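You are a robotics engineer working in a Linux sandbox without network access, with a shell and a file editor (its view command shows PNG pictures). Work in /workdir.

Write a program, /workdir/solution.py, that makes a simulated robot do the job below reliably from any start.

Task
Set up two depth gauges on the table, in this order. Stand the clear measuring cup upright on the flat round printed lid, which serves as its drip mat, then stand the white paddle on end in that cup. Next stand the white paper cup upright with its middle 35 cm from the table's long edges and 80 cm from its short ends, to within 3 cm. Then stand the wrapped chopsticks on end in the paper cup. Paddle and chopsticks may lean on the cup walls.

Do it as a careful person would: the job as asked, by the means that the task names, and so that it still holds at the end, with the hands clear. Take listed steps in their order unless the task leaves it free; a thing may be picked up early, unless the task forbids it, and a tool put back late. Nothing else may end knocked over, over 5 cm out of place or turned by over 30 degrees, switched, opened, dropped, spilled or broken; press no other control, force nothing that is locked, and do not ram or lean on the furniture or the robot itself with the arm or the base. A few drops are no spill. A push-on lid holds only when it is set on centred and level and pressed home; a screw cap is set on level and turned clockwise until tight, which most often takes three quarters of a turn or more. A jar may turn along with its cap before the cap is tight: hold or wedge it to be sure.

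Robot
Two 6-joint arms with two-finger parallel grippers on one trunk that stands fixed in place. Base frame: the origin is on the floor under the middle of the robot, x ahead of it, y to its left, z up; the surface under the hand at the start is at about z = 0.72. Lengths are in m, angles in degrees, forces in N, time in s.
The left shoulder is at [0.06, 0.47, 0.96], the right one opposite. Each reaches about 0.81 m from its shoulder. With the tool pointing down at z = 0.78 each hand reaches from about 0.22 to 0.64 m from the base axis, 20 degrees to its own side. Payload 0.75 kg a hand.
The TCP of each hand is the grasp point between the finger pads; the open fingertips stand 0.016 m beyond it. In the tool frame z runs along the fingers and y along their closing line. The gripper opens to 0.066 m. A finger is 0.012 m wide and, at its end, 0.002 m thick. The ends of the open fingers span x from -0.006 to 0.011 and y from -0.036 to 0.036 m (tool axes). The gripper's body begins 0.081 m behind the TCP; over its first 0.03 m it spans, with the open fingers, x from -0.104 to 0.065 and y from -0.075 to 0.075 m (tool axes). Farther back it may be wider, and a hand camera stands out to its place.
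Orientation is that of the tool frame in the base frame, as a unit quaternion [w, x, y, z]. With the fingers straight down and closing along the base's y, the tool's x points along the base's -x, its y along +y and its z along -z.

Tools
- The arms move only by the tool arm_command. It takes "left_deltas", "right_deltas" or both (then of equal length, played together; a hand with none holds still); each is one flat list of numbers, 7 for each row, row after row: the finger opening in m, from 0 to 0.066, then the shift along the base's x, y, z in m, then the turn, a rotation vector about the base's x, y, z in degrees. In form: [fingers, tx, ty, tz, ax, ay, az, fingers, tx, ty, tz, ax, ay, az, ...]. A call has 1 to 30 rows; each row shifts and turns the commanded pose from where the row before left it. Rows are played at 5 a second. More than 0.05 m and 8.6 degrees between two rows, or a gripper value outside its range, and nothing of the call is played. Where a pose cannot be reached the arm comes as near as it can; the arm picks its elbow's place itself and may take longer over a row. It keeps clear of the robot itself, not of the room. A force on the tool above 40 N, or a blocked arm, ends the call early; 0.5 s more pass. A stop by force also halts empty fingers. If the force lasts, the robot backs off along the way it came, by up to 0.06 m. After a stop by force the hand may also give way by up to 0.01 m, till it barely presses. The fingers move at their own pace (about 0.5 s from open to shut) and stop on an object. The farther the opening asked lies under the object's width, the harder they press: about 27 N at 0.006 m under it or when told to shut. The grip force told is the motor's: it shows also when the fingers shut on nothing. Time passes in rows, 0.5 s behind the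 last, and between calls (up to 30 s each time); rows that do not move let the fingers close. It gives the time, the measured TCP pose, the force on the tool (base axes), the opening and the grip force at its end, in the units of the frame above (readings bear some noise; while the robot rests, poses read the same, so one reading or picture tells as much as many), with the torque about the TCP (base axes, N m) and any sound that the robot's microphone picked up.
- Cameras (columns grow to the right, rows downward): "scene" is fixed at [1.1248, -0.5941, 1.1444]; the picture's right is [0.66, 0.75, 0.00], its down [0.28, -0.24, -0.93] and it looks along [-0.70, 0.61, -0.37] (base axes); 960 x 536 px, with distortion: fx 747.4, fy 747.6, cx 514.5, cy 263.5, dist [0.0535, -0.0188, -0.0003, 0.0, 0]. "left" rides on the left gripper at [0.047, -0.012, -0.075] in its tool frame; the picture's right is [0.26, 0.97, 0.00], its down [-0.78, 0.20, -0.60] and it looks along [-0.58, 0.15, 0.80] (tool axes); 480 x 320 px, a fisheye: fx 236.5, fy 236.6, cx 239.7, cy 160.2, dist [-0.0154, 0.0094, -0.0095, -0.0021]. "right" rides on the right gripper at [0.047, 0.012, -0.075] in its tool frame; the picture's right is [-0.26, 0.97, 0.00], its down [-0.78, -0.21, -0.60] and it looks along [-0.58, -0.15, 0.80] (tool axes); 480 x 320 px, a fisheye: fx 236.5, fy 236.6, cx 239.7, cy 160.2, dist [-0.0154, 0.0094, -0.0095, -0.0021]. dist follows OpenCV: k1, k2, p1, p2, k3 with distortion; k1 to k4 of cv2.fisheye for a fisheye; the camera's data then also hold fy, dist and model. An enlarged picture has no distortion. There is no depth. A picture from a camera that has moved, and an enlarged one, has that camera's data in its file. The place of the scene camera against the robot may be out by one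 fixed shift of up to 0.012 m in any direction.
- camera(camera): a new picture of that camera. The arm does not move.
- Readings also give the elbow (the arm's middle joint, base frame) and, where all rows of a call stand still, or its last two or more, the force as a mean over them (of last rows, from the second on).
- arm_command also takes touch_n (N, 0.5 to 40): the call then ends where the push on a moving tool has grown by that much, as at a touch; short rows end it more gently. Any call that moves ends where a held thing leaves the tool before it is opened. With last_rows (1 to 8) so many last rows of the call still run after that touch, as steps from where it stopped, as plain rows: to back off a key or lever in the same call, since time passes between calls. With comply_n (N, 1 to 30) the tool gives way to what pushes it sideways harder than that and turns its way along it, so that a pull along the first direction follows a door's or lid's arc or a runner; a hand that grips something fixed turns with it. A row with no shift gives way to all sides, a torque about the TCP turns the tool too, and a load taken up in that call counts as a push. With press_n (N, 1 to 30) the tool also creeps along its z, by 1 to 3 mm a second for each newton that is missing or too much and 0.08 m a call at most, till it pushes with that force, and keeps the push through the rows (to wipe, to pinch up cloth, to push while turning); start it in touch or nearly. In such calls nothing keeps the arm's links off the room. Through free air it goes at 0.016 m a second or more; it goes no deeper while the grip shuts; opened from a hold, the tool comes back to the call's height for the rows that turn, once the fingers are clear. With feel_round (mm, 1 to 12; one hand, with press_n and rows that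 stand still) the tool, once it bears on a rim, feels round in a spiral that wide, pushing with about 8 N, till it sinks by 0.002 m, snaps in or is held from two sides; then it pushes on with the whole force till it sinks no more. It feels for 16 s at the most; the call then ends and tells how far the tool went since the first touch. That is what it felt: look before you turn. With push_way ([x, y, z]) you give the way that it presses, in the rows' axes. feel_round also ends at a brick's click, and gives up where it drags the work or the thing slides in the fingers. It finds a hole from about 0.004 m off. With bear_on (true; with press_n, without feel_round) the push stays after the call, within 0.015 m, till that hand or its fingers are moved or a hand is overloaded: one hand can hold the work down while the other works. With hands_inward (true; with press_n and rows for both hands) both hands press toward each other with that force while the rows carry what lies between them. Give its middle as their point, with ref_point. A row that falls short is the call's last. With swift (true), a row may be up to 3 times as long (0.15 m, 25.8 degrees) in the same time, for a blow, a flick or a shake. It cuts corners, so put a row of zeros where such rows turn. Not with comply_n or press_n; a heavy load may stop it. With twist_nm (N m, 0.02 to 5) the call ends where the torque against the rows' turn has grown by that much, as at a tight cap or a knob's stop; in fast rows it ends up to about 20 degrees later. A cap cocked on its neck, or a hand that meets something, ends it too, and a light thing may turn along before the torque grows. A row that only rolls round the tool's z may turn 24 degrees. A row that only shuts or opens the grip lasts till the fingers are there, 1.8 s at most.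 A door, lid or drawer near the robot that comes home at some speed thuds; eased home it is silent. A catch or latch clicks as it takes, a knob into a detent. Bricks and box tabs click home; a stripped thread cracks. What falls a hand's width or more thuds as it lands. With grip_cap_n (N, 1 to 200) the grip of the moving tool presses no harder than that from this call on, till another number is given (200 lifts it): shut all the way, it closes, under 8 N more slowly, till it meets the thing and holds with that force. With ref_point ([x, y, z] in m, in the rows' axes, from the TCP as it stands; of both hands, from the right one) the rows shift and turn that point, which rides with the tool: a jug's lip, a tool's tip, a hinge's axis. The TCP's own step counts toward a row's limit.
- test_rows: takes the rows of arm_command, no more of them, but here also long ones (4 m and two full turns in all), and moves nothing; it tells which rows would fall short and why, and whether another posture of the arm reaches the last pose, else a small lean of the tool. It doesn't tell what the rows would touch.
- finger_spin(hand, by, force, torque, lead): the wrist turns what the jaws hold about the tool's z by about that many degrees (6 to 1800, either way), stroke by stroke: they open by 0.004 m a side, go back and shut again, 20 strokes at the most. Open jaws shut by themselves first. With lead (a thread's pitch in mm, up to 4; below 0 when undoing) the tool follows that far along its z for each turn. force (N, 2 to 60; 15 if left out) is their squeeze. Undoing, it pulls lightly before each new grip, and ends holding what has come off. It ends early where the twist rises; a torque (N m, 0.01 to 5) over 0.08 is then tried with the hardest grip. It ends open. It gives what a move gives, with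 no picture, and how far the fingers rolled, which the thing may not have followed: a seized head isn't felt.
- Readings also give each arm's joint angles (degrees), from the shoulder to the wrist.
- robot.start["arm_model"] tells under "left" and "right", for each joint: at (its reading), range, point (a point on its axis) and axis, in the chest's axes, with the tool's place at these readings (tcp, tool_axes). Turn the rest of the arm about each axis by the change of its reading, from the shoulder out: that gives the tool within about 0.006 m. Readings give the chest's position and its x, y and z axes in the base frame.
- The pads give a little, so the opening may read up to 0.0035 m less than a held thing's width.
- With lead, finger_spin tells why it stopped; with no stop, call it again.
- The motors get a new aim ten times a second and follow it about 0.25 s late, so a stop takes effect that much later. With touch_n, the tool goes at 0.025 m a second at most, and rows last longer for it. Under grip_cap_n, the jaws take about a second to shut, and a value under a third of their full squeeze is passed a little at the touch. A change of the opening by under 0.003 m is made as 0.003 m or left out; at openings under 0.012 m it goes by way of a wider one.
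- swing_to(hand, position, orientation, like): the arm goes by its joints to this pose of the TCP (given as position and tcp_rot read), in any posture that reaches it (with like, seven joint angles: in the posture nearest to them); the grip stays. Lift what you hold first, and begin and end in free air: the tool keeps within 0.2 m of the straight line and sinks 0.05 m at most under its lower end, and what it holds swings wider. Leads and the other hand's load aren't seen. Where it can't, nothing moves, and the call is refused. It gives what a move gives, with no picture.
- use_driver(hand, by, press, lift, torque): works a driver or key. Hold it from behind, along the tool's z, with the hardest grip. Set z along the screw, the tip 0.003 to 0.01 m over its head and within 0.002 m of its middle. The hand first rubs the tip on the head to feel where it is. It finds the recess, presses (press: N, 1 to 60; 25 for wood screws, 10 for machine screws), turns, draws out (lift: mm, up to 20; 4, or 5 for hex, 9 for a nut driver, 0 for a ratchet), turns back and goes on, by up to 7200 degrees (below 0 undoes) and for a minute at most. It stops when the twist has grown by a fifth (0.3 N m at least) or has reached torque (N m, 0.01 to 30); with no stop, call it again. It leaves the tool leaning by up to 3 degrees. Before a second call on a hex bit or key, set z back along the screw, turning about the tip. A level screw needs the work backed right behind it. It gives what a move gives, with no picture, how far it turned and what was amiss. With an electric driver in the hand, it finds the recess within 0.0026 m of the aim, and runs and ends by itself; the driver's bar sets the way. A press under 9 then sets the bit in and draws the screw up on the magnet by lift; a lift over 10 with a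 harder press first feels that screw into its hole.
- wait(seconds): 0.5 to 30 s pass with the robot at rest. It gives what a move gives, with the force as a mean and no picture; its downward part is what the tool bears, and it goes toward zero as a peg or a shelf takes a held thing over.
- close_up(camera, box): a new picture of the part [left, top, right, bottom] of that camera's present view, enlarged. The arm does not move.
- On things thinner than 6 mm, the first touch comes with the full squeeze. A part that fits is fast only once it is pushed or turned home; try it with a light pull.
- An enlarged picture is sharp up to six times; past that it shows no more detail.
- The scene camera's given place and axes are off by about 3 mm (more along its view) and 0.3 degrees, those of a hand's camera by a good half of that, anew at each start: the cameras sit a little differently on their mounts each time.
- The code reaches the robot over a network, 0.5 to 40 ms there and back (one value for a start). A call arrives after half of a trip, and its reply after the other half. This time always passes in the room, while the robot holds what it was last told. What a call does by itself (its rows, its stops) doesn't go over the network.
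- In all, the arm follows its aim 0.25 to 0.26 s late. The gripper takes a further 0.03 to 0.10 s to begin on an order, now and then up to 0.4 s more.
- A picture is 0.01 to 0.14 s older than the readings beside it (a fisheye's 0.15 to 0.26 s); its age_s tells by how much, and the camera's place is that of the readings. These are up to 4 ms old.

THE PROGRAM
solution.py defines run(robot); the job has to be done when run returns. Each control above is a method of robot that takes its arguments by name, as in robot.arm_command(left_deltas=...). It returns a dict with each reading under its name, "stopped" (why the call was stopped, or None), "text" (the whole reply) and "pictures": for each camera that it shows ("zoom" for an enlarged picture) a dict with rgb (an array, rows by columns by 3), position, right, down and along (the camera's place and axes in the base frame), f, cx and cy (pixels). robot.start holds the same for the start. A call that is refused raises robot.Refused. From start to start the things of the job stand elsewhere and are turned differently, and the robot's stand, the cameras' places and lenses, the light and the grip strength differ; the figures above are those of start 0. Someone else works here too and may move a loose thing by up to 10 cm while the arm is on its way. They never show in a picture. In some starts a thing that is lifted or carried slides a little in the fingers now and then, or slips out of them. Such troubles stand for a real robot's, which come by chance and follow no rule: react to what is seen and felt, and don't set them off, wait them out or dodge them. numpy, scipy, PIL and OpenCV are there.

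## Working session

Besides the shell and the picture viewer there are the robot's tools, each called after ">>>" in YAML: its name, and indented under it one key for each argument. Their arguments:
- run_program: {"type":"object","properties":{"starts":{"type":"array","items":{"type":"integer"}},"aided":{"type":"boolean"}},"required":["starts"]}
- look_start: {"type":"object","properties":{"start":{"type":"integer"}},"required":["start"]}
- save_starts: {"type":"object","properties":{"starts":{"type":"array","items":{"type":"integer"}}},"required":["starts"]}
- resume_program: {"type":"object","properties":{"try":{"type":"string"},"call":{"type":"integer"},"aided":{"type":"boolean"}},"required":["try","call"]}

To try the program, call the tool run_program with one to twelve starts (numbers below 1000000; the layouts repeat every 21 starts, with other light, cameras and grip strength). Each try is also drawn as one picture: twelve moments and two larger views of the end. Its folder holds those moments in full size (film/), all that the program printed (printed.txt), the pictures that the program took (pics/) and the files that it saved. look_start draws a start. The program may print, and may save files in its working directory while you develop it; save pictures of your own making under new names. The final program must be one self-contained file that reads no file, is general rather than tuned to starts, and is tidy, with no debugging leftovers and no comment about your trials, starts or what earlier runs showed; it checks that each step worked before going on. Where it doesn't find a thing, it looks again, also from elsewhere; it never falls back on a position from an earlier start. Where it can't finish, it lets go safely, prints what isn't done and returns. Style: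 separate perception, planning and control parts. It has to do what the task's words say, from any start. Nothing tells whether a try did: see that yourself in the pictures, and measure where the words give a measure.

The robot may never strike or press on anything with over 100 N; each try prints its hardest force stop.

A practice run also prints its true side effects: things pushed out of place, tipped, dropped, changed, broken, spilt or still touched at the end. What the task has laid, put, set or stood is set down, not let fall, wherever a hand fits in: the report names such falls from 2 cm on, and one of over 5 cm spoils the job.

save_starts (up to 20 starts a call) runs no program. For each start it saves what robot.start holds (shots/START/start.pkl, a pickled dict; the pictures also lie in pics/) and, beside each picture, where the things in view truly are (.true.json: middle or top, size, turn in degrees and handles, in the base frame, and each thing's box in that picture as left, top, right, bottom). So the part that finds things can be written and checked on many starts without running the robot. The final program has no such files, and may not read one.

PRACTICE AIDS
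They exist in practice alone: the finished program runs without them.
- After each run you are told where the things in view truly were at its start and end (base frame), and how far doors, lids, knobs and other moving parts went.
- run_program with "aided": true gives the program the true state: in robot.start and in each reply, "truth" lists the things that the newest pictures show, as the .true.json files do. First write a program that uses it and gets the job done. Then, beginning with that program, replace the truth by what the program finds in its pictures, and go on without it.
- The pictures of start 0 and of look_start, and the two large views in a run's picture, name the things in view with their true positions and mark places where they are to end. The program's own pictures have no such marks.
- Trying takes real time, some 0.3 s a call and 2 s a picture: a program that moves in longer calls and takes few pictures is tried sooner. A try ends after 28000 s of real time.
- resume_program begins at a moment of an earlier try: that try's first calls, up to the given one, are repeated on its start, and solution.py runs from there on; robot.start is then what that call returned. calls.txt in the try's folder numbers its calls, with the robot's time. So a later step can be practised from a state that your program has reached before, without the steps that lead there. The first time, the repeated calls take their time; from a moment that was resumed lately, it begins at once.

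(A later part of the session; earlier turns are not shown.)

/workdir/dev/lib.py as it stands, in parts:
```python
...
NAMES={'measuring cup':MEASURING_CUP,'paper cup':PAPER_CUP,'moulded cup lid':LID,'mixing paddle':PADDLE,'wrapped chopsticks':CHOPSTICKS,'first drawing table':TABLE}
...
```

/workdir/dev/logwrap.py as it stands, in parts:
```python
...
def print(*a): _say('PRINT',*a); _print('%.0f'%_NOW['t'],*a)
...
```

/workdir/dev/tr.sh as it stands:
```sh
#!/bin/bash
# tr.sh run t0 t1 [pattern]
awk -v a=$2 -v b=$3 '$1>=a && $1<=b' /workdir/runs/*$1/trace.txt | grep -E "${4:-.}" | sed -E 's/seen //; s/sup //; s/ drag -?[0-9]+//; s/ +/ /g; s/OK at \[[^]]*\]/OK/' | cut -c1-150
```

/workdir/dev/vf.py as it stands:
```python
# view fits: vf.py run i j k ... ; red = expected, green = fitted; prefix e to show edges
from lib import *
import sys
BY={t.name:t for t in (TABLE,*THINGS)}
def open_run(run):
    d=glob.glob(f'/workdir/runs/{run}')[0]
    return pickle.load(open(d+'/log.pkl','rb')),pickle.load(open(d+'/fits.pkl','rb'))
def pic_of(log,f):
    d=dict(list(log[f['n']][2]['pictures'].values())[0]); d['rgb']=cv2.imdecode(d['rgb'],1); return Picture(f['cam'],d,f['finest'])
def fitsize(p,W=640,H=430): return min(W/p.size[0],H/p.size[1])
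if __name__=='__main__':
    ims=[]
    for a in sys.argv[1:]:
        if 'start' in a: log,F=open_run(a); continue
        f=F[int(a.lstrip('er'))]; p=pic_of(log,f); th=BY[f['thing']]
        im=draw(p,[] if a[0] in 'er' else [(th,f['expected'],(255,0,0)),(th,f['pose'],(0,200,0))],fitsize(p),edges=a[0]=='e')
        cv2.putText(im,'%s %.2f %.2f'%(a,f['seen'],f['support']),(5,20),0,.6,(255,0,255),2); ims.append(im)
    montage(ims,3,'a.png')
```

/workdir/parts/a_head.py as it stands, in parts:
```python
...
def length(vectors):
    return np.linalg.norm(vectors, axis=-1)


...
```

>>> run_program:
  starts: [104,105,106,107,108,109,110,111]
  aided: true

```text
start 104: the program ran to its end; ended at 318 s after 194 calls; force stops 0; side effects: none; picture: runs/010_start104/film.png
truly, at the start (base frame, m): measuring cup middle [0.747, -0.36, 0.765], turned 179.0 degrees; moulded cup lid middle [0.669, -0.242, 0.722], turned -174.0 degrees; mixing paddle middle [0.622, 0.313, 0.724], turned 17.0 degrees; beaker top [0.747, -0.36, 0.724], turned 179.0 degrees; paper cup middle [0.403, -0.297, 0.773], turned 59.0 degrees; first drawing table top [0.45, 0.0, 0.72], turned -180.0 degrees; wrapped chopsticks middle [0.399, 0.347, 0.722], turned -75.0 degrees; line cup top [0.403, -0.297, 0.724], turned 59.0 degrees; soup spoon middle [0.555, -0.572, 0.726], turned 180.0 degrees
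truly, at the end (base frame, m): measuring cup middle [0.668, -0.238, 0.77], turned -164.0 degrees; moulded cup lid middle [0.669, -0.241, 0.722], turned -174.0 degrees; mixing paddle middle [0.689, -0.208, 0.825], turned -125.0 degrees; beaker top [0.668, -0.238, 0.729], turned -164.0 degrees; paper cup middle [0.448, 0.001, 0.773], turned 12.0 degrees; first drawing table top [0.45, 0.0, 0.72], turned -180.0 degrees; wrapped chopsticks middle [0.475, -0.013, 0.813], turned 152.0 degrees; line cup top [0.448, 0.001, 0.724], turned 12.0 degrees; soup spoon middle [0.555, -0.572, 0.726], turned 180.0 degrees

start 105: the program ran to its end; ended at 301 s after 187 calls; force stops 0; side effects: none; picture: runs/010_start105/film.png
truly, at the start (base frame, m): measuring cup middle [0.588, -0.372, 0.765], turned 52.0 degrees; moulded cup lid middle [0.499, -0.19, 0.722], turned -179.0 degrees; mixing paddle middle [0.605, 0.312, 0.724], turned -125.0 degrees; beaker top [0.588, -0.372, 0.724], turned 52.0 degrees; paper cup middle [0.27, -0.278, 0.773], turned 115.0 degrees; first drawing table top [0.5, -0.05, 0.72], turned -180.0 degrees; wrapped chopsticks middle [0.293, 0.104, 0.722], turned 164.0 degrees; line cup top [0.27, -0.278, 0.724], turned 115.0 degrees; soup spoon middle [0.487, -0.55, 0.726], turned 180.0 degrees
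truly, at the end (base frame, m): measuring cup middle [0.503, -0.194, 0.77], turned 83.0 degrees; moulded cup lid middle [0.499, -0.191, 0.722], turned -179.0 degrees; mixing paddle middle [0.529, -0.222, 0.824], turned 134.0 degrees; beaker top [0.503, -0.194, 0.729], turned 83.0 degrees; paper cup middle [0.497, -0.053, 0.773], turned -142.0 degrees; first drawing table top [0.5, -0.05, 0.72], turned -180.0 degrees; wrapped chopsticks middle [0.525, -0.064, 0.813], turned 161.0 degrees; line cup top [0.497, -0.053, 0.724], turned -142.0 degrees; soup spoon middle [0.487, -0.55, 0.726], turned 180.0 degrees
155 Setback: there is no clear way for the right hand.

start 106: the program ran to its end; ended at 307 s after 189 calls; force stops 0; side effects: none; picture: runs/010_start106/film.png
truly, at the start (base frame, m): measuring cup middle [0.761, -0.482, 0.765], turned 34.0 degrees; moulded cup lid middle [0.624, -0.145, 0.722], turned -155.0 degrees; mixing paddle middle [0.602, 0.266, 0.724], turned 34.0 degrees; beaker top [0.761, -0.482, 0.724], turned 34.0 degrees; paper cup middle [0.514, -0.272, 0.773], turned -1.0 degrees; first drawing table top [0.5, -0.1, 0.72], turned -180.0 degrees; wrapped chopsticks middle [0.338, 0.261, 0.722], turned -136.0 degrees; line cup top [0.514, -0.272, 0.724], turned -1.0 degrees
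truly, at the end (base frame, m): measuring cup middle [0.628, -0.147, 0.77], turned 12.0 degrees; moulded cup lid middle [0.625, -0.146, 0.722], turned -156.0 degrees; mixing paddle middle [0.665, -0.153, 0.824], turned 171.0 degrees; beaker top [0.628, -0.147, 0.729], turned 12.0 degrees; paper cup middle [0.502, -0.093, 0.773], turned 53.0 degrees; first drawing table top [0.5, -0.1, 0.72], turned -180.0 degrees; wrapped chopsticks middle [0.472, -0.087, 0.813], turned -11.0 degrees; line cup top [0.502, -0.093, 0.724], turned 53.0 degrees; soup spoon middle [0.638, -0.6, 0.726], turned 180.0 degrees
139 Setback: lost sight of the paddle.

start 107: the program ran to its end; ended at 1036 s after 862 calls; force stops 1, the hardest at 40 N; side effects: beaker tipped; table lid was pushed out of place; picture: runs/010_start107/film.png
truly, at the start (base frame, m): measuring cup middle [0.678, -0.451, 0.765], turned 57.0 degrees; moulded cup lid middle [0.471, -0.278, 0.722], turned -172.0 degrees; mixing paddle middle [0.678, 0.221, 0.724], turned -72.0 degrees; beaker top [0.678, -0.451, 0.724], turned 57.0 degrees; paper cup middle [0.331, -0.278, 0.773], turned -70.0 degrees; first drawing table top [0.45, -0.1, 0.72], turned 180.0 degrees; wrapped chopsticks middle [0.311, 0.286, 0.722], turned -64.0 degrees; line cup top [0.331, -0.278, 0.724], turned -70.0 degrees
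truly, at the end (base frame, m): measuring cup middle [0.512, -0.219, 0.757], turned 12.0 degrees; moulded cup lid middle [0.576, -0.182, 0.722], turned 127.0 degrees; mixing paddle middle [0.525, -0.318, 0.736], turned 96.0 degrees; beaker top [0.509, -0.178, 0.754], turned 12.0 degrees; paper cup middle [0.435, -0.006, 0.773], turned -107.0 degrees; first drawing table top [0.45, -0.1, 0.72], turned 180.0 degrees; wrapped chopsticks middle [0.44, -0.037, 0.813], turned 98.0 degrees; line cup top [0.435, -0.006, 0.724], turned -107.0 degrees; soup spoon middle [0.604, -0.6, 0.726], turned 180.0 degrees
265 Setback: lost sight of the paper cup.
301 Setback: lost sight of the chopsticks.
318 Setback: lost sight of the chopsticks.
338 Setback: lost sight of the chopsticks.
386 Setback: the left arm stopped in row 10 (left hand): the force on the tool passed its limit at 40 N (the readings are from after the stop); the commanded pose is now the measured one.
445 Setback: the fingers have missed the paddle.
524 Setback: the measuring cup can't be found.
591 Setback: the measuring cup can't be found.
686 Setback: the measuring cup can't be found.
768 Setback: the measuring cup can't be found.
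859 Setback: the measuring cup can't be found.
946 Setback: the measuring cup can't be found.
1035 Setback: the measuring cup can't be found.
1035 Not done: the paddle on end in the measuring cup.
1035 Not done: the paper cup upright in the middle of the table.
1035 Not done: the chopsticks on end in the paper cup.

start 108: the program ran to its end; ended at 387 s after 248 calls; force stops 0; side effects: none; picture: runs/010_start108/film.png
truly, at the start (base frame, m): measuring cup middle [0.59, -0.469, 0.765], turned -179.0 degrees; moulded cup lid middle [0.663, -0.19, 0.722], turned 163.0 degrees; mixing paddle middle [0.546, 0.153, 0.724], turned -64.0 degrees; beaker top [0.59, -0.469, 0.724], turned -179.0 degrees; paper cup middle [0.265, -0.357, 0.773], turned 92.0 degrees; first drawing table top [0.5, -0.05, 0.72], turned -180.0 degrees; wrapped chopsticks middle [0.411, 0.116, 0.722], turned 89.0 degrees; line cup top [0.265, -0.357, 0.724], turned 92.0 degrees; soup spoon middle [0.555, -0.55, 0.726], turned 180.0 degrees
truly, at the end (base frame, m): measuring cup middle [0.634, -0.182, 0.77], turned 139.0 degrees; moulded cup lid middle [0.662, -0.196, 0.722], turned 163.0 degrees; mixing paddle middle [0.628, -0.219, 0.824], turned 81.0 degrees; beaker top [0.634, -0.182, 0.729], turned 139.0 degrees; paper cup middle [0.501, -0.045, 0.773], turned 1.0 degrees; first drawing table top [0.5, -0.05, 0.72], turned -180.0 degrees; wrapped chopsticks middle [0.497, -0.015, 0.813], turned 91.0 degrees; line cup top [0.501, -0.045, 0.724], turned 1.0 degrees; soup spoon middle [0.555, -0.55, 0.726], turned 180.0 degrees
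94 Setback: the paddle slipped out of the fingers.
116 Setback: lost sight of the paddle.
355 Setback: lost sight of the measuring cup.

start 109: the program ran to its end; ended at 286 s after 172 calls; force stops 0; side effects: none; picture: runs/010_start109/film.png
truly, at the start (base frame, m): measuring cup middle [0.522, -0.457, 0.765], turned -25.0 degrees; moulded cup lid middle [0.532, -0.187, 0.722], turned 44.0 degrees; mixing paddle middle [0.487, 0.085, 0.724], turned -120.0 degrees; beaker top [0.522, -0.457, 0.724], turned -25.0 degrees; paper cup middle [0.336, -0.307, 0.773], turned 99.0 degrees; first drawing table top [0.5, -0.05, 0.72], turned 180.0 degrees; wrapped chopsticks middle [0.284, 0.222, 0.722], turned 10.0 degrees; line cup top [0.336, -0.307, 0.724], turned 99.0 degrees; soup spoon middle [0.505, -0.55, 0.726], turned 180.0 degrees
truly, at the end (base frame, m): measuring cup middle [0.534, -0.191, 0.77], turned -8.0 degrees; moulded cup lid middle [0.533, -0.186, 0.722], turned 44.0 degrees; mixing paddle middle [0.566, -0.208, 0.824], turned 152.0 degrees; beaker top [0.534, -0.191, 0.729], turned -8.0 degrees; paper cup middle [0.495, -0.071, 0.773], turned -177.0 degrees; first drawing table top [0.5, -0.05, 0.72], turned 180.0 degrees; wrapped chopsticks middle [0.464, -0.07, 0.813], turned 174.0 degrees; line cup top [0.495, -0.071, 0.724], turned -177.0 degrees; soup spoon middle [0.505, -0.55, 0.726], turned 180.0 degrees

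start 110: the program ran to its end; ended at 312 s after 203 calls; force stops 0; side effects: none; picture: runs/010_start110/film.png
truly, at the start (base frame, m): measuring cup middle [0.475, -0.308, 0.765], turned 118.0 degrees; moulded cup lid middle [0.429, -0.149, 0.722], turned -172.0 degrees; mixing paddle middle [0.583, 0.153, 0.724], turned 159.0 degrees; beaker top [0.475, -0.308, 0.724], turned 118.0 degrees; paper cup middle [0.293, -0.37, 0.773], turned 90.0 degrees; first drawing table top [0.55, -0.05, 0.72], turned 180.0 degrees; wrapped chopsticks middle [0.336, 0.146, 0.722], turned 118.0 degrees; line cup top [0.293, -0.37, 0.724], turned 90.0 degrees; soup spoon middle [0.512, -0.55, 0.726], turned 180.0 degrees
truly, at the end (base frame, m): measuring cup middle [0.429, -0.146, 0.77], turned 139.0 degrees; moulded cup lid middle [0.429, -0.149, 0.722], turned -172.0 degrees; mixing paddle middle [0.394, -0.134, 0.824], turned -20.0 degrees; beaker top [0.429, -0.146, 0.729], turned 139.0 degrees; paper cup middle [0.551, -0.055, 0.773], turned 41.0 degrees; first drawing table top [0.55, -0.05, 0.72], turned 180.0 degrees; wrapped chopsticks middle [0.547, -0.025, 0.813], turned -82.0 degrees; line cup top [0.551, -0.055, 0.724], turned 41.0 degrees; soup spoon middle [0.512, -0.55, 0.726], turned 180.0 degrees

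start 111: the program ran to its end; ended at 315 s after 238 calls; force stops 0; side effects: none; picture: runs/010_start111/film.png
truly, at the start (base frame, m): measuring cup middle [0.442, -0.348, 0.765], turned -21.0 degrees; moulded cup lid middle [0.536, -0.175, 0.722], turned -115.0 degrees; mixing paddle middle [0.577, 0.274, 0.724], turned -132.0 degrees; beaker top [0.442, -0.348, 0.724], turned -21.0 degrees; paper cup middle [0.259, -0.239, 0.773], turned 89.0 degrees; first drawing table top [0.5, -0.05, 0.72], turned 180.0 degrees; wrapped chopsticks middle [0.319, 0.211, 0.722], turned -61.0 degrees; line cup top [0.259, -0.239, 0.724], turned 89.0 degrees; soup spoon middle [0.464, -0.55, 0.726], turned 180.0 degrees
truly, at the end (base frame, m): measuring cup middle [0.536, -0.167, 0.77], turned -31.0 degrees; moulded cup lid middle [0.535, -0.174, 0.722], turned -115.0 degrees; mixing paddle middle [0.564, -0.191, 0.824], turned 140.0 degrees; beaker top [0.536, -0.167, 0.729], turned -31.0 degrees; paper cup middle [0.497, -0.049, 0.773], turned -12.0 degrees; first drawing table top [0.5, -0.05, 0.72], turned 180.0 degrees; wrapped chopsticks middle [0.523, -0.064, 0.813], turned 150.0 degrees; line cup top [0.497, -0.049, 0.724], turned -12.0 degrees; soup spoon middle [0.464, -0.55, 0.726], turned 180.0 degrees
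105 Setback: the paddle slipped out of the fingers.
141 Setback: there is no clear way for the right hand.
279 Setback: neither hand can bring the chopsticks to the paper cup.
279 Setback: neither hand can bring the chopsticks to the paper cup.
279 Setback: neither hand can bring the chopsticks to the paper cup.
279 Setback: neither hand can bring the chopsticks to the paper cup.
279 Setback: neither hand can bring the chopsticks to the paper cup.
279 Setback: neither hand can bring the chopsticks to the paper cup.
279 Setback: neither hand can bring the chopsticks to the paper cup.
279 Setback: neither hand can bring the chopsticks to the paper cup.
279 Not done: the chopsticks on end in the paper cup.
```

```bash
cd /workdir; dev/tr.sh 010_start107 0 60 "table" | head -12; echo; dev/tr.sh 010_start107 245 400 "PLAN|move|PRINT|fing|SEARCH|!!!" | sed -E 's/ w 0\.[0-9]+//; s/off \[[^]]*\] [0-9.]+deg//' | cut -c1-130
```

```text
 6.0 #2 fit0 lw table 0.62 0.99 sur 4 tint 0.00 [-105 -78 -39 3 1 -1] OK err [-3.3 5.3 0.0] tilt 0.0/None sd [40 12]
 9.7 #4 fit1 rw table 0.49 0.95 sur 0 tint 0.00 [0 -7 -1 -0 0 -2] OK err [-10.3 0.7 0.0] tilt 0.0/None sd [19 9]
 14.0 #6 fit2 lw table 0.46 0.97 sur 1 tint 0.00 [3 -3 -4 0 -1 -0] OK err [-9.8 -4.3 0.0] tilt 0.0/None sd [14 7]
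 18.3 #8 fit3 rw table 0.25 1.00 sur 0 tint 0.00 [10 -2 -4 -1 0 -1] OK err [-3.3 -2.4 0.0] tilt 0.0/None sd [8 6]
 21.4 #10 fit4 lw table 0.58 0.94 sur 1 tint 0.00 [7 2 -1 0 -0 0] OK err [-3.4 -3.0 0.0] tilt 0.0/None sd [8 6]
 24.8 #12 fit5 rw table 0.47 0.88 sur 0 tint 0.00 [1 2 -1 0 -0 -0] OK err [-2.4 -2.6 0.0] tilt 0.0/None sd [7 6]
 37.5 #20 fit11 rw table 0.31 0.61 sur 0 tint 0.00 [-1 -1 -2 0 -0 0]
 42.2 #24 fit14 rw table 0.28 0.69 sur 0 tint 0.00 [-1 2 1 0 0 -0]
 53.3 #32 fit17 rw table 0.27 0.67 sur 0 tint 0.00 [-1 2 1 0 0 -0]
 58.2 #35 fit20 rw table 0.15 0.82 sur 0 tint 0.00 [-1 0 0 0 0 -0] OK err [-0.2 -1.1 0.0] tilt 0.0/None sd [7 5]

 246.2 #154 fingers l 0 -> 0.0108 33.1
 248.1 #155 move l to [0.352 0.211 0.769] q [-47 39 96 11 64 -166]  F [9 -10 -10]
 249.7 #156 move l to [0.352 0.211 0.769] q [-47 38 96 11 65 -167]  F [-0 1 -10]
 256.7 #159 move l to [0.459 -0.027 1.018] q [-38 44 75 -108 65 -57]  F [-17 12 4]
 264.0 #162 move l to [0.459 -0.016 1.013] q [-41 37 59 -45 59 -109]  F [7 -6 -5]
 265.3 #163 move l to [0.459 -0.015 1.014] q [-41 36 60 -44 58 -109]  F [21 -18 1]
 265.3 #169 PRINT Setback: lost sight of the paper cup.
 271.5 #170 move l to [0.458 -0.016 1.080] q [-41 37 45 -39 68 -121]  F [-21 17 -10]
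 271.5 #178 SEARCH scene ['paper cup'] missing [] 1.2s
 279.0 #179 move l to [0.474 0.073 1.050] q [-26 35 68 -72 79 -77]  F [24 -13 -1]
 282.8 #183 move l to [0.474 0.072 1.042] q [-27 35 65 -64 78 -81]  F [-5 4 -7]
 288.5 #188 move l to [0.478 0.078 0.927] q [-29 39 71 -51 69 -73]  F [4 -2 6]
 289.9 #189 fingers l 0.044 -> 0.0438 0.2
 293.6 #190 move l to [0.476 0.080 1.060] q [-29 35 53 -46 82 -92]  F [-5 2 -10]
 294.9 #191 fingers l 0.066 -> 0.0658 0.1
 294.9 #193 PLAN left chopsticks -> paper cup hold [0.085 -0.000 0.016] z [0.48 -0.82 -0.31] skew [15 0 18] 0.2s
 301.1 #194 move l to [0.527 0.172 0.851] q [-23 34 113 -122 44 -90]  F [4 -2 5]
 301.1 #198 PRINT Setback: lost sight of the chopsticks.
 310.0 #199 move l to [0.330 0.551 1.031] q [15 -15 111 5 86 16]  F [10 2 -0]
 310.0 #200 PLAN left chopsticks -> paper cup hold [0.085 -0.000 0.016] z [0.50 -0.82 -0.27] skew [15 0 18] 0.3s
 318.0 #201 move l to [0.527 0.170 0.852] q [-22 38 111 -124 49 -86]  F [2 0 5]
 318.0 #205 PRINT Setback: lost sight of the chopsticks.
 322.4 #206 move l to [0.526 0.169 0.902] q [-22 29 111 -118 44 -95]  F [13 -5 -10]
 329.0 #207 move l to [0.330 0.550 1.030] q [14 -15 110 6 86 15]  F [13 3 2]
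 329.0 #208 PLAN left chopsticks -> paper cup hold [0.085 -0.000 0.016] z [0.53 -0.78 -0.33] skew [21 1 14] 0.2s
 337.7 #210 move l to [0.526 0.167 0.849] q [-24 36 112 -126 43 -90]  F [-10 5 6]
 337.7 #214 PRINT Setback: lost sight of the chopsticks.
 346.9 #216 move l to [0.330 0.549 1.030] q [14 -15 111 6 85 15]  F [15 2 4]
 346.9 #223 SEARCH scene ['chopsticks'] missing [] 2.9s
 346.9 #223 PLAN left chopsticks -> paper cup hold [-0.083 0.000 0.017] z [-0.22 -0.45 -0.87] skew [0 -0 0] 0.0s
 358.2 #224 move l to [0.532 0.144 0.797] q [-26 57 57 -29 71 102]  F [-23 12 6]
 361.4 #228 move l to [0.532 0.144 0.762] q [-26 60 54 -28 69 102]  F [-22 12 6]
 364.9 #232 move l to [0.530 0.142 0.744] q [-26 62 53 -28 68 104]  F [-23 12 8]
 366.2 #233 move l to [0.530 0.142 0.742] q [-26 62 54 -28 67 105]  F [8 -4 3]
 367.5 #234 move l to [0.530 0.142 0.739] q [-26 63 54 -28 68 103]  F [-27 14 7]
 368.8 #235 move l to [0.530 0.142 0.737] q [-26 63 54 -28 67 105]  F [-10 4 7]
 370.1 #236 move l to [0.530 0.142 0.737] q [-26 63 53 -28 67 104]  F [-21 11 9]
 371.5 #237 fingers l 0 -> 0.0084 33.0
 373.4 #238 move l to [0.532 0.141 0.769] q [-26 61 55 -28 69 103]  F [27 -13 -11]
 374.9 #239 move l to [0.532 0.141 0.769] q [-26 60 53 -28 70 102]  F [3 -2 -8]
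 381.3 #243 move l to [0.488 -0.035 1.030] q [-51 47 14 13 82 161]  F [-5 6 -0]
 385.8 #248 !!! stopped in row 10 (left hand): the force on the tool passed its limit at 40 N (the readings are from after the sto
 385.8 #248 PRINT Setback: the left arm stopped in row 10 (left hand): the force on the tool passed its limit at 40 N (the reading
 397.7 #251 move l to [0.452 -0.065 1.020] q [-47 32 76 -70 29 -92]  F [16 -16 -3]
```

View /workdir/runs/010_start107/film.png

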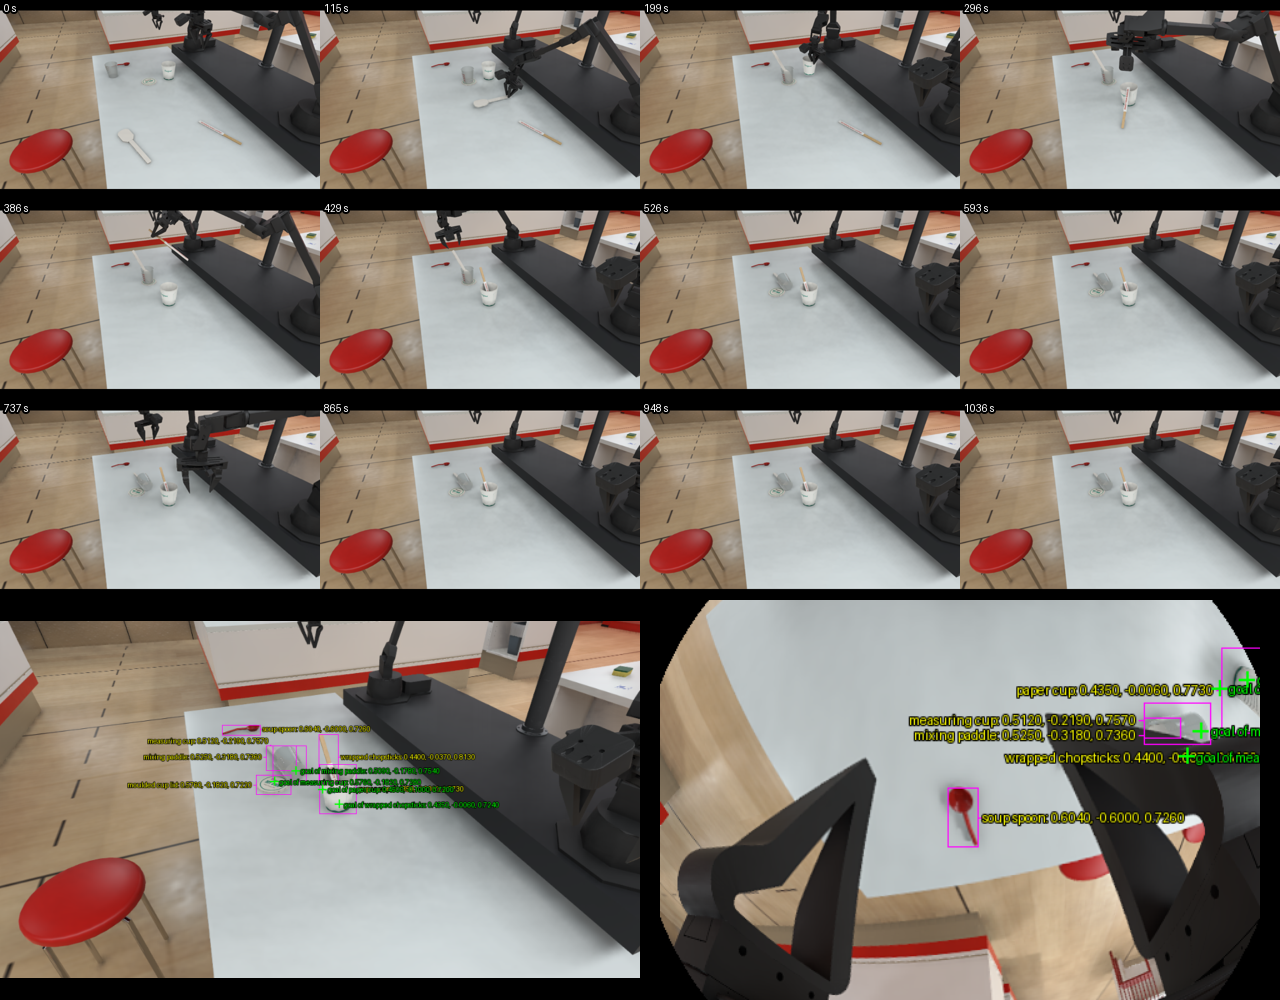

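```bash
cd /workdir/dev; cat > moves.py <<'EOF'
# list true motions of things over calls (aided runs)
from vf import *
log,F=open_run('*'+sys.argv[1]); last={}; t=0
a,b=(float(x) for x in sys.argv[2:4]) if len(sys.argv)>2 else (0,1e9)
for i,(n,kw,r) in enumerate(log):
    t=r.get('t',t)
    for x in r.get('truth',[]):
        if x['name'] in NAMES and 'centre' in x:
            c=np.array(x['centre']); o=last.get(x['name'])
            if o is not None and length(c-o[0])>.003 and a<=t<=b: print('%.0f #%d(since #%d)'%(t,i,o[1]),x['name'][-10:],x['centre'],'d',np.round((c-o[0])*1000).astype(int),'tilt',x.get('tilt'),'yaw',x.get('yaw'))
            last[x['name']]=(c,i)
EOF
python3 moves.py 010_start107 205 450; ./tr.sh 010_start107 249 295 "fit.*(chop|paper)|SEARCH"
```

```text
207 #129(since #128) paper cup [0.449, -0.103, 0.786] d [-2 -7 -8] tilt 1 yaw -38.0
208 #130(since #129) paper cup [0.448, -0.101, 0.791] d [-1  2  5] tilt 1 yaw -38.0
211 #133(since #132) paper cup [0.448, -0.101, 0.781] d [  0   0 -10] tilt 1 yaw -38.0
213 #134(since #133) paper cup [0.448, -0.101, 0.777] d [ 0  0 -4] tilt 1 yaw -39.0
214 #135(since #134) paper cup [0.451, -0.099, 0.774] d [ 3  2 -3] tilt 0 yaw -38.0
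215 #136(since #135) paper cup [0.449, -0.101, 0.773] d [-2 -2 -1] tilt 1 yaw -39.0
248 #155(since #154) chopsticks [0.309, 0.285, 0.745] d [-3  0 22] tilt 0 yaw -64.0
250 #156(since #155) chopsticks [0.313, 0.287, 0.753] d [ 4  2  8] tilt 0 yaw -63.0
257 #159(since #158) chopsticks [0.456, -0.076, 0.941] d [ 143 -363  188] tilt 115 yaw 82.0
264 #162(since #161) paper cup [0.437, -0.004, 0.773] d [-11  97   0] tilt 0 yaw -108.0
264 #162(since #161) chopsticks [0.455, -0.005, 0.926] d [ -2  71 -15] tilt 71 yaw -93.0
265 #163(since #162) chopsticks [0.459, -0.003, 0.93] d [ 4  2  4] tilt 71 yaw -95.0
272 #170(since #169) chopsticks [0.458, -0.005, 1.002] d [-1 -2 72] tilt 71 yaw -95.0
279 #179(since #178) chopsticks [0.469, 0.055, 0.973] d [ 10  60 -29] tilt 94 yaw 106.0
283 #183(since #182) chopsticks [0.47, 0.06, 0.961] d [  2   5 -12] tilt 87 yaw -156.0
288 #188(since #187) chopsticks [0.485, 0.091, 0.848] d [  15   31 -113] tilt 71 yaw -129.0
290 #189(since #188) paper cup [0.435, -0.007, 0.773] d [-2 -3  0] tilt 0 yaw -107.0
290 #189(since #188) chopsticks [0.492, 0.094, 0.781] d [  7   3 -67] tilt 34 yaw -121.0
372 #237(since #236) chopsticks [0.501, 0.089, 0.781] d [ 9 -5  0] tilt 34 yaw -116.0
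373 #238(since #237) chopsticks [0.497, 0.091, 0.798] d [-4  2 17] tilt 34 yaw -115.0
375 #239(since #238) chopsticks [0.501, 0.088, 0.809] d [ 4 -3 11] tilt 34 yaw -116.0
381 #243(since #242) chopsticks [0.445, 0.035, 1.065] d [-56 -53 255] tilt 34 yaw 151.0
386 #248(since #247) chopsticks [0.446, 0.029, 1.054] d [  1  -7 -11] tilt 37 yaw 151.0
394 #250(since #249) chopsticks [0.498, -0.091, 1.03] d [  52 -120  -24] tilt 60 yaw -7.0
398 #251(since #250) chopsticks [0.445, -0.024, 0.944] d [-53  67 -86] tilt 64 yaw 98.0
403 #254(since #253) chopsticks [0.44, -0.042, 0.942] d [ -5 -18  -2] tilt 75 yaw 89.0
404 #255(since #254) chopsticks [0.442, -0.04, 0.934] d [ 2  2 -8] tilt 74 yaw 91.0
409 #259(since #258) chopsticks [0.439, -0.036, 0.825] d [  -3    4 -109] tilt 72 yaw 99.0
412 #261(since #260) chopsticks [0.44, -0.037, 0.813] d [  0   0 -11] tilt 56 yaw 98.0
445 #282(since #281) suring cup [0.502, -0.233, 0.77] d [ 27  48   0] tilt 65 yaw -173.0
445 #282(since #281) ed cup lid [0.576, -0.182, 0.722] d [ 104   96    0] tilt 0 yaw 127.0
445 #282(since #281) ing paddle [0.521, -0.289, 0.835] d [ 21  19  11] tilt 84 yaw 95.0
447 #283(since #282) suring cup [0.511, -0.219, 0.757] d [  9  14 -13] tilt 86 yaw 12.0
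447 #283(since #282) ing paddle [0.525, -0.318, 0.736] d [  4 -29 -99] tilt 17 yaw 96.0
 249.7 #157 fit183 lw chopst 0.59 0.96 sur 0 tint 1.00 [1 -0 1 -0 -1 1] OK yaw -63 elev 1.0 err [4.6 -3.7 1.6] tilt 1.1/0
 249.7 #158 fit184 sw chopst 0.97 0.86 sur 0 tint 1.00 [-2 -0 -2 0 -0 0] OK yaw -63 elev 0.8 err [4.0 -2.3 0.5] tilt 1.1/0
 256.7 #160 fit189 lw chopst 0.69 0.78 sur 7 tint 0.00 [13 -1 -33 -0 -21 0] LOOSE OK yaw 83 elev 42.6 err [1.0 -26.0 28.5] tilt 137.3/115
 256.7 #160 fit190 lw paper 0.45 0.92 sur 1 tint 0.62 [-7 4 -0 0 0 -0] OK err [4.0 -2.0 0.0] tilt 0.0/0
 256.7 #161 fit191 sw chopst 1.00 0.79 sur 7 tint 0.00 [9 0 -35 -0 -23 -0] LOOSE OK yaw 84 elev 20.8 err [-0.7 -47.4 55.5] tilt 159.1/115
 256.7 #161 fit192 sw paper 0.83 0.83 sur 0 tint 0.88 [0 -1 0 0 -0 0] OK err [4.1 -2.0 0.0] tilt 0.0/0
 265.3 #164 fit197 lw chopst 0.95 0.74 sur 10 tint 0.00 [-19 -4 -7 0 1 1] LOOSE OK yaw 82 elev 64.7 err [-10.1 -83.0 -0.8] tilt 115.3/71
 265.3 #164 fit198 lw paper 0.45 0.40 sur 8 tint 0.00 [4 -19 -0 -0 0 -0]
 265.3 #165 fit199 lz paper 0.29 0.28 sur 10 tint 0.00 [20 10 1 0 -0 0]
 265.3 #166 fit200 sw chopst 0.61 0.75 sur 24 tint 0.92 [-23 -7 59 -1 28 2] LOOSE OK yaw -9 elev 86.8 err [-7.9 -22.3 -37.0] tilt 89.7/71
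 265.3 #166 fit201 sw paper 1.00 0.17 sur 8 tint 0.25 [-16 11 0 -0 -0 -0]
 265.3 #167 fit202 sz paper 1.00 0.10 sur 6 tint 0.25 [-13 11 0 -0 -0 -0]
 265.3 #168 fit207 rw paper 0.77 0.20 sur 21 tint 0.00 [-4 32 -1 -0 0 0]
 265.3 #169 fit208 rz paper 1.00 0.29 sur 14 tint 0.00 [17 20 0 -0 0 0]
 271.5 #171 fit209 sw paper 1.00 0.19 sur 9 tint 0.50 [9 18 -0 0 0 -0]
 271.5 #172 fit210 sz paper 1.00 0.08 sur 1 tint 0.12 [6 -1 -0 0 0 -0]
 271.5 #172 fit214 sw chopst 0.99 0.73 sur 1 tint 1.00 [6 -2 -7 -1 -4 0] LOOSE OK yaw 37 elev 85.4 err [-9.9 -31.5 -32.6] tilt 93.1/71
 271.5 #173 fit219 lw paper 0.26 0.63 sur 4 tint 0.00 [-13 -4 -0 0 -0 0]
 271.5 #174 fit220 lz paper 0.37 0.38 sur 1 tint 0.00 [-1 6 -0 -0 0 -0]
 271.5 #175 fit225 rw paper 0.71 0.10 sur 1 tint 0.00 [-0 -5 0 0 -0 -0]
 271.5 #176 fit226 rz paper 1.00 0.28 sur 15 tint 0.00 [14 23 1 -0 -0 0]
 271.5 #177 fit227 sw paper 1.00 0.19 sur 9 tint 0.50 [10 18 -0 0 0 -0]
 271.5 #178 fit228 sz paper 1.00 0.88 sur 1 tint 1.00 [5 -0 2 -0 0 -0] OK err [4.0 -3.7 0.1] tilt 0.0/0
 271.5 #178 SEARCH scene ['paper cup'] missing [] 1.2s
 279.0 #180 fit233 lw chopst 0.75 0.61 sur 3 tint 0.00 [4 -0 -11 0 -8 -1] OK yaw 69 elev 56.5 err [-23.3 -46.0 -12.8] tilt 123.5/94
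 279.0 #180 fit234 lw paper 0.53 0.78 sur 1 tint 0.00 [-1 3 1 0 -0 0] OK err [3.5 -3.8 0.1] tilt 0.0/0
 279.0 #181 fit235 sw chopst 0.20 0.78 sur 10 tint 0.00 [2 9 30 -0 15 -4]
 279.0 #182 fit236 sz chopst 0.17 0.81 sur 8 tint 0.00 [13 8 -13 -0 -6 -3]
 279.0 #182 fit237 sw paper 0.88 0.95 sur 0 tint 1.00 [2 -1 0 0 -0 -0] OK err [3.9 -3.3 0.1] tilt 0.0/0
 282.8 #184 fit242 lw chopst 0.81 0.67 sur 5 tint 0.00 [8 -4 -35 1 -16 2] LOOSE OK yaw 67 elev 48.1 err [-37.5 -74.1 -2.8] tilt 131.9/87
 282.8 #184 fit243 lw paper 0.53 0.53 sur 4 tint 0.00 [12 -7 0 0 0 -0]
 282.8 #185 fit244 lz paper 0.59 0.70 sur 1 tint 0.25 [2 0 -1 -0 0 -0] OK err [3.9 -3.5 0.1] tilt 0.0/0
 282.8 #186 fit245 sw chopst 0.08 0.34 sur 3 tint 0.00 [2 -5 -21 -0 -9 2]
 282.8 #187 fit246 sz chopst 0.16 0.66 sur 4 tint 0.00 [-4 -5 -7 -0 -3 3]
 282.8 #187 fit247 sw paper 1.00 0.96 sur 0 tint 1.00 [2 -0 0 -0 -0 -0] OK err [4.0 -3.3 -0.1] tilt 0.0/0
 294.9 #192 fit249 lw paper 0.81 0.87 sur 1 tint 0.00 [-3 1 1 0 -0 -0] OK err [5.9 -0.4 -0.1] tilt 0.0/0
 294.9 #192 fit253 lw chopst 0.80 0.71 sur 21 tint 0.00 [1 15 66 44 -29 20] LOOSE OK yaw 60 elev 30.0 err [-7.3 -26.0 13.3] tilt 123.2/34
 294.9 #193 fit254 sw paper 1.00 0.87 sur 0 tint 0.75 [-2 1 0 0 -0 -0] OK err [6.7 -2.6 -0.2] tilt 0.0/0
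 294.9 #193 fit258 sw chopst 0.68 0.85 sur 13 tint 0.17 [-2 34 18 41 -11 22] LOOSE OK yaw 65 elev 9.5 err [11.3 -2.9 -9.1] tilt 93.0/34
```

```bash
cd /workdir/dev; python3 vf.py 010_start107 189 e189 191 197 233 242
```

```text
(no output)
```

View /workdir/dev/a.png

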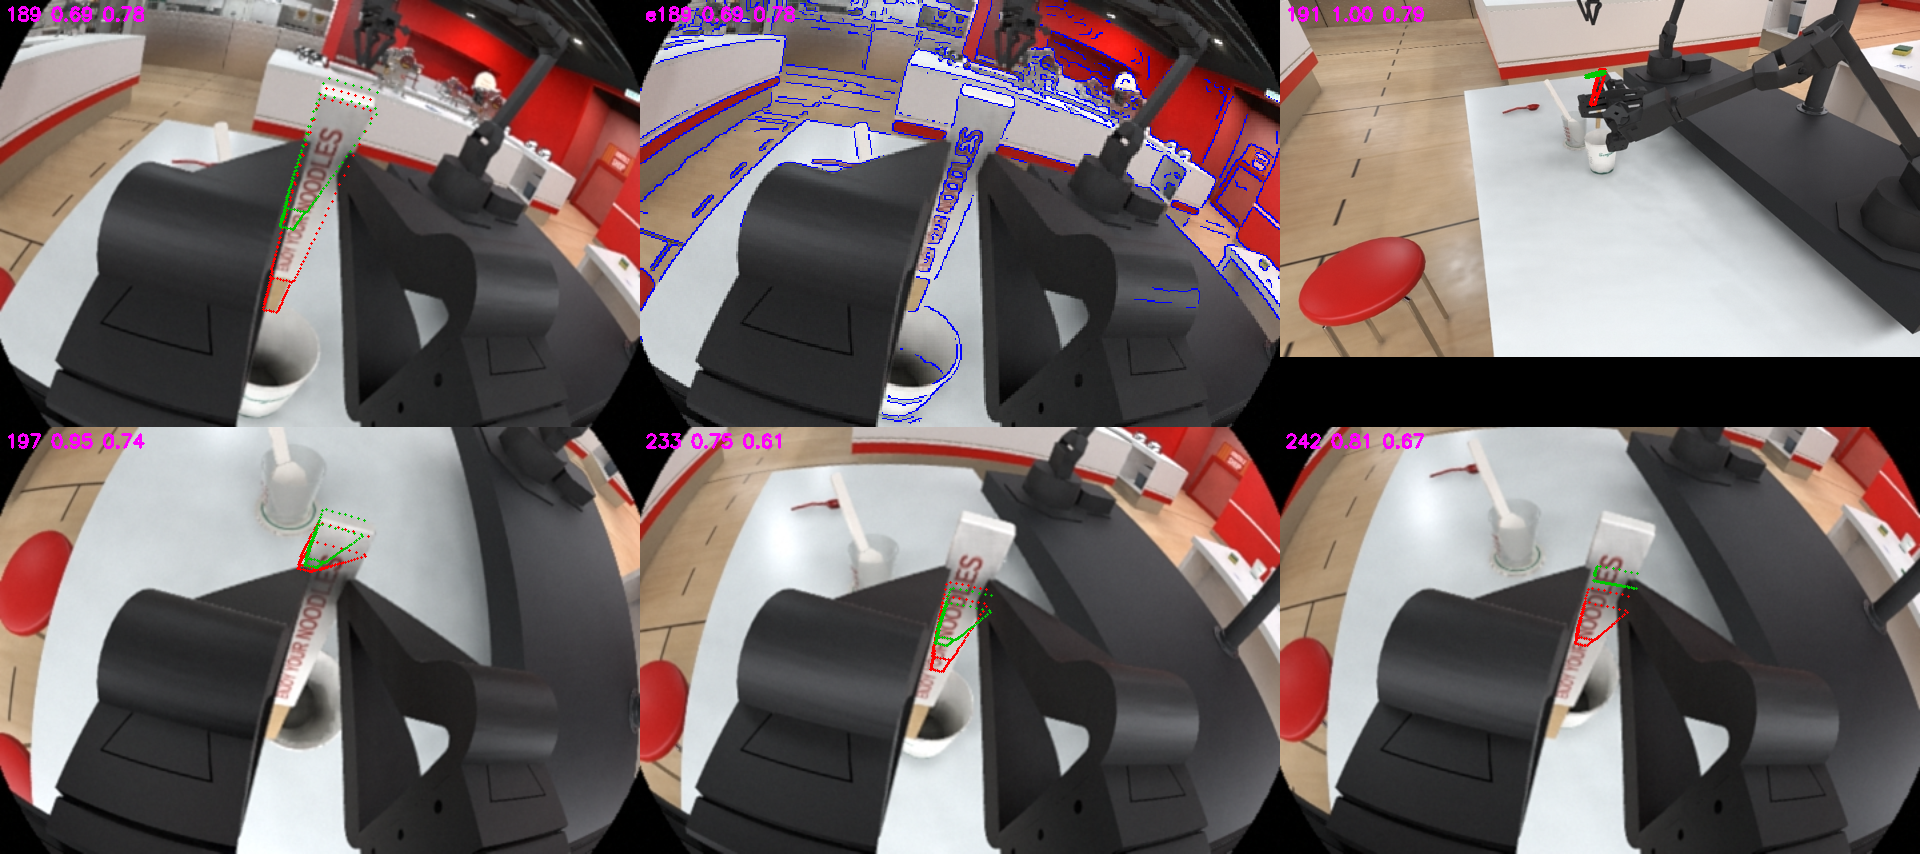

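```bash
cd /workdir/dev; python3 moves.py 010_start108 85 400 | grep -E "measur|suring|lid|paddle" | cut -c1-110; ./tr.sh 010_start108 330 390 "PLAN|PRINT|SEARCH|fit.*(measur|lid)|END"
```

```text
90 #58(since #57) ing paddle [0.547, 0.155, 0.747] d [-1  2 22] tilt 1 yaw -65.0
94 #61(since #60) ing paddle [0.503, 0.096, 0.724] d [-44 -59 -23] tilt 0 yaw -56.0
116 #71(since #70) ing paddle [0.522, 0.022, 0.724] d [ 19 -74   0] tilt 0 yaw -56.0
145 #92(since #91) ing paddle [0.525, 0.024, 0.724] d [ 3  2  0] tilt 0 yaw -57.0
147 #93(since #92) ing paddle [0.52, 0.025, 0.743] d [-5  1 19] tilt 0 yaw -57.0
148 #94(since #93) ing paddle [0.526, 0.022, 0.755] d [ 6 -3 12] tilt 1 yaw -56.0
153 #97(since #96) ing paddle [0.421, -0.078, 0.761] d [-105 -100    6] tilt 1 yaw -30.0
156 #100(since #99) ing paddle [0.417, -0.078, 0.742] d [ -4   0 -19] tilt 1 yaw -30.0
159 #103(since #102) ing paddle [0.42, -0.079, 0.734] d [ 3 -1 -8] tilt 1 yaw -30.0
162 #105(since #104) ing paddle [0.418, -0.077, 0.725] d [-1  4 -8] tilt 1 yaw -30.0
198 #125(since #124) ing paddle [0.419, -0.084, 0.743] d [-1 -5 19] tilt 1 yaw -30.0
199 #126(since #125) ing paddle [0.422, -0.077, 0.756] d [  3   7  13] tilt 1 yaw -30.0
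207 #129(since #128) ing paddle [0.656, -0.221, 0.949] d [ 234 -144  192] tilt 111 yaw 65.0
210 #132(since #131) ing paddle [0.65, -0.226, 0.938] d [ -6  -5 -11] tilt 111 yaw 63.0
215 #135(since #134) suring cup [0.662, -0.199, 0.77] d [-3 -1  0] tilt 0 yaw 162.0
215 #135(since #134) ing paddle [0.645, -0.229, 0.835] d [  -5   -3 -103] tilt 111 yaw 62.0
218 #137(since #136) ing paddle [0.646, -0.235, 0.824] d [ 0 -6 -9] tilt 123 yaw 67.0
350 #217(since #216) ing paddle [0.644, -0.237, 0.848] d [-2 -2 24] tilt 122 yaw 69.0
355 #220(since #219) suring cup [0.638, -0.176, 0.77] d [-21  25   0] tilt 0 yaw 141.0
355 #220(since #219) ing paddle [0.622, -0.281, 0.965] d [-22 -44 118] tilt 85 yaw -129.0
364 #234(since #233) ing paddle [0.623, -0.216, 0.947] d [  1  65 -18] tilt 112 yaw 73.0
368 #237(since #236) ing paddle [0.625, -0.206, 0.934] d [  2  10 -13] tilt 111 yaw 76.0
372 #240(since #239) suring cup [0.634, -0.178, 0.77] d [-4 -2  0] tilt 0 yaw 140.0
372 #240(since #239) ing paddle [0.624, -0.207, 0.833] d [  -1   -1 -101] tilt 111 yaw 74.0
374 #241(since #240) suring cup [0.634, -0.182, 0.77] d [ 0 -4  0] tilt 0 yaw 139.0
374 #241(since #240) ing paddle [0.628, -0.219, 0.824] d [  4 -12  -9] tilt 122 yaw 81.0
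 336.3 #208 fit300 rw measur 1.00 0.74 sur 1 tint 1.00 [-0 -2 2 -0 0 0] OK err [0.3 -2.5 0.6] tilt 0.0/0
 336.3 #208 fit301 rw lid 0.60 0.54 sur 1 tint 0.25 [0 1 1 0 0 0]
 340.1 #211 fit307 rw measur 1.00 0.73 sur 2 tint 1.00 [-1 -2 2 0 0 0] OK err [0.5 -2.4 0.8] tilt 0.0/0
 340.1 #211 fit308 rw lid 0.54 0.74 sur 0 tint 0.25 [2 0 0 -0 -0 0] OK err [-0.0 -2.9 0.9] tilt 0.0/0
 350.2 #218 fit314 rw measur 0.52 0.72 sur 1 tint 1.00 [-2 -2 1 -0 0 0] OK err [2.2 -0.9 0.5] tilt 0.0/0
 350.2 #218 fit315 rw lid 0.31 0.90 sur 0 tint 0.38 [1 1 0 0 -0 -0] OK err [0.1 -0.6 1.1] tilt 0.0/0
 355.1 #221 fit321 rw lid 0.23 0.00 sur 0 tint 0.00 [-0 0 -0 0 0 -0]
 355.1 #222 fit325 rw measur 0.14 0.09 sur 14 tint 0.25 [26 -3 0 -0 -0 0]
 355.1 #223 fit326 rz measur 0.43 0.13 sur 3 tint 1.00 [2 11 -0 -0 -0 0]
 355.1 #224 fit328 sw measur 1.00 0.31 sur 7 tint 0.88 [8 16 0 -0 -0 0]
 355.1 #225 fit329 sz measur 1.00 0.21 sur 5 tint 1.00 [8 13 0 -0 -0 0]
 355.1 #226 PRINT Setback: lost sight of the measuring cup.
 355.1 #227 fit333 sw measur 1.00 0.32 sur 7 tint 0.88 [9 16 0 -0 -0 -0]
 355.1 #228 fit334 sz measur 1.00 0.22 sur 5 tint 0.88 [8 13 -0 -0 0 0]
 355.1 #228 fit335 sw lid 0.71 0.75 sur 0 tint 0.25 [2 2 0 -0 -0 0] LOOSE OK err [-0.2 1.8 1.0] tilt 0.0/0
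 355.1 #230 fit342 rw lid 0.19 0.00 sur 0 tint 0.00 [-0 0 -0 0 0 -0]
 355.1 #230 fit344 rw measur 0.13 0.40 sur 16 tint 0.38 [28 2 0 -0 -0 0]
 355.1 #231 fit345 rz measur 0.44 0.13 sur 2 tint 1.00 [1 11 -0 -0 -0 0]
 355.1 #232 fit346 sw measur 1.00 0.32 sur 7 tint 1.00 [10 16 -0 -0 -0 0]
 355.1 #233 fit347 sz measur 1.00 0.84 sur 1 tint 1.00 [1 0 3 -0 1 0] OK err [-4.5 -7.7 -4.2] tilt 0.0/0
 355.1 #233 SEARCH scene ['measuring cup'] missing [] 1.1s
 364.2 #235 fit350 rw lid 0.08 0.81 sur 0 tint 0.42 [-3 1 -0 0 0 -0]
 364.2 #235 fit353 rw measur 0.55 0.66 sur 1 tint 1.00 [8 3 1 0 -0 0] OK err [-3.1 -5.6 -3.0] tilt 0.0/0
 364.2 #236 fit355 sw measur 1.00 0.81 sur 0 tint 1.00 [0 -0 0 -0 0 0] OK err [-3.3 -5.7 -3.0] tilt 0.0/0
 367.5 #238 fit358 rw lid 0.09 0.76 sur 0 tint 0.17 [-5 1 -0 -0 0 -0]
 367.5 #238 fit361 rw measur 0.52 0.66 sur 0 tint 1.00 [1 0 0 -0 -0 0] OK err [-3.2 -5.5 -2.8] tilt 0.0/0
 367.5 #239 fit363 sw measur 1.00 0.70 sur 0 tint 1.00 [1 -0 0 -0 -0 0] OK err [-3.0 -5.1 -2.7] tilt 0.0/0
 378.6 #244 fit366 rw measur 1.00 0.70 sur 1 tint 1.00 [-1 -0 2 -0 0 0] OK err [1.0 0.9 -2.6] tilt 0.0/0
 378.6 #244 fit367 rw lid 0.62 0.72 sur 0 tint 0.46 [-3 -2 -0 0 0 -0] OK err [0.7 2.1 0.2] tilt 0.0/0
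 378.6 #245 fit371 sw measur 1.00 0.77 sur 1 tint 1.00 [-7 -1 0 -0 0 0] LOOSE OK err [-2.9 -5.8 -2.4] tilt 0.0/0
 378.6 #245 fit372 sw lid 0.68 0.94 sur 0 tint 0.25 [-3 -2 0 -0 0 0] LOOSE OK err [0.0 -2.1 0.3] tilt 0.0/0
 378.6 #246 fit376 sw measur 1.00 0.77 sur 0 tint 1.00 [-0 -0 -0 0 0 0] OK err [-2.9 -6.6 -2.5] tilt 0.0/0
 378.6 #246 fit377 sw lid 0.70 0.90 sur 0 tint 0.25 [2 2 -0 0 -0 -0] OK err [-0.2 -1.6 0.2] tilt 0.0/0
 378.6 #247 fit381 sw measur 1.00 0.78 sur 0 tint 1.00 [-0 -0 -0 0 0 0] OK err [-2.9 -6.7 -2.5] tilt 0.0/0
 378.6 #247 fit382 sw lid 0.69 0.88 sur 0 tint 0.33 [-1 -0 0 -0 0 0] OK err [-0.3 -2.1 0.3] tilt 0.0/0
 387.3 #248 END table at [0.499 -0.047 0.720] err [-1.1 3.1 0.0] tilt 0.0/None
 387.3 #248 END paper cup at [0.502 -0.047 0.773] err [1.2 -2.3 0.1] tilt 0.0/0
 387.3 #248 END measuring cup at [0.631 -0.189 0.768] err [-2.9 -6.7 -2.5] tilt 0.0/0
 387.3 #248 END lid at [0.662 -0.198 0.722] err [-0.3 -2.1 0.3] tilt 0.0/0
 387.3 #248 END paddle at [0.627 -0.223 0.821] yaw 82 elev -59.2 err [-0.7 -3.6 -2.6] tilt 120.6/122
 387.3 #248 END chopsticks at [0.511 -0.010 0.813] yaw 79 elev 55.6 err [13.8 4.6 -0.3] tilt 122.9/124
```

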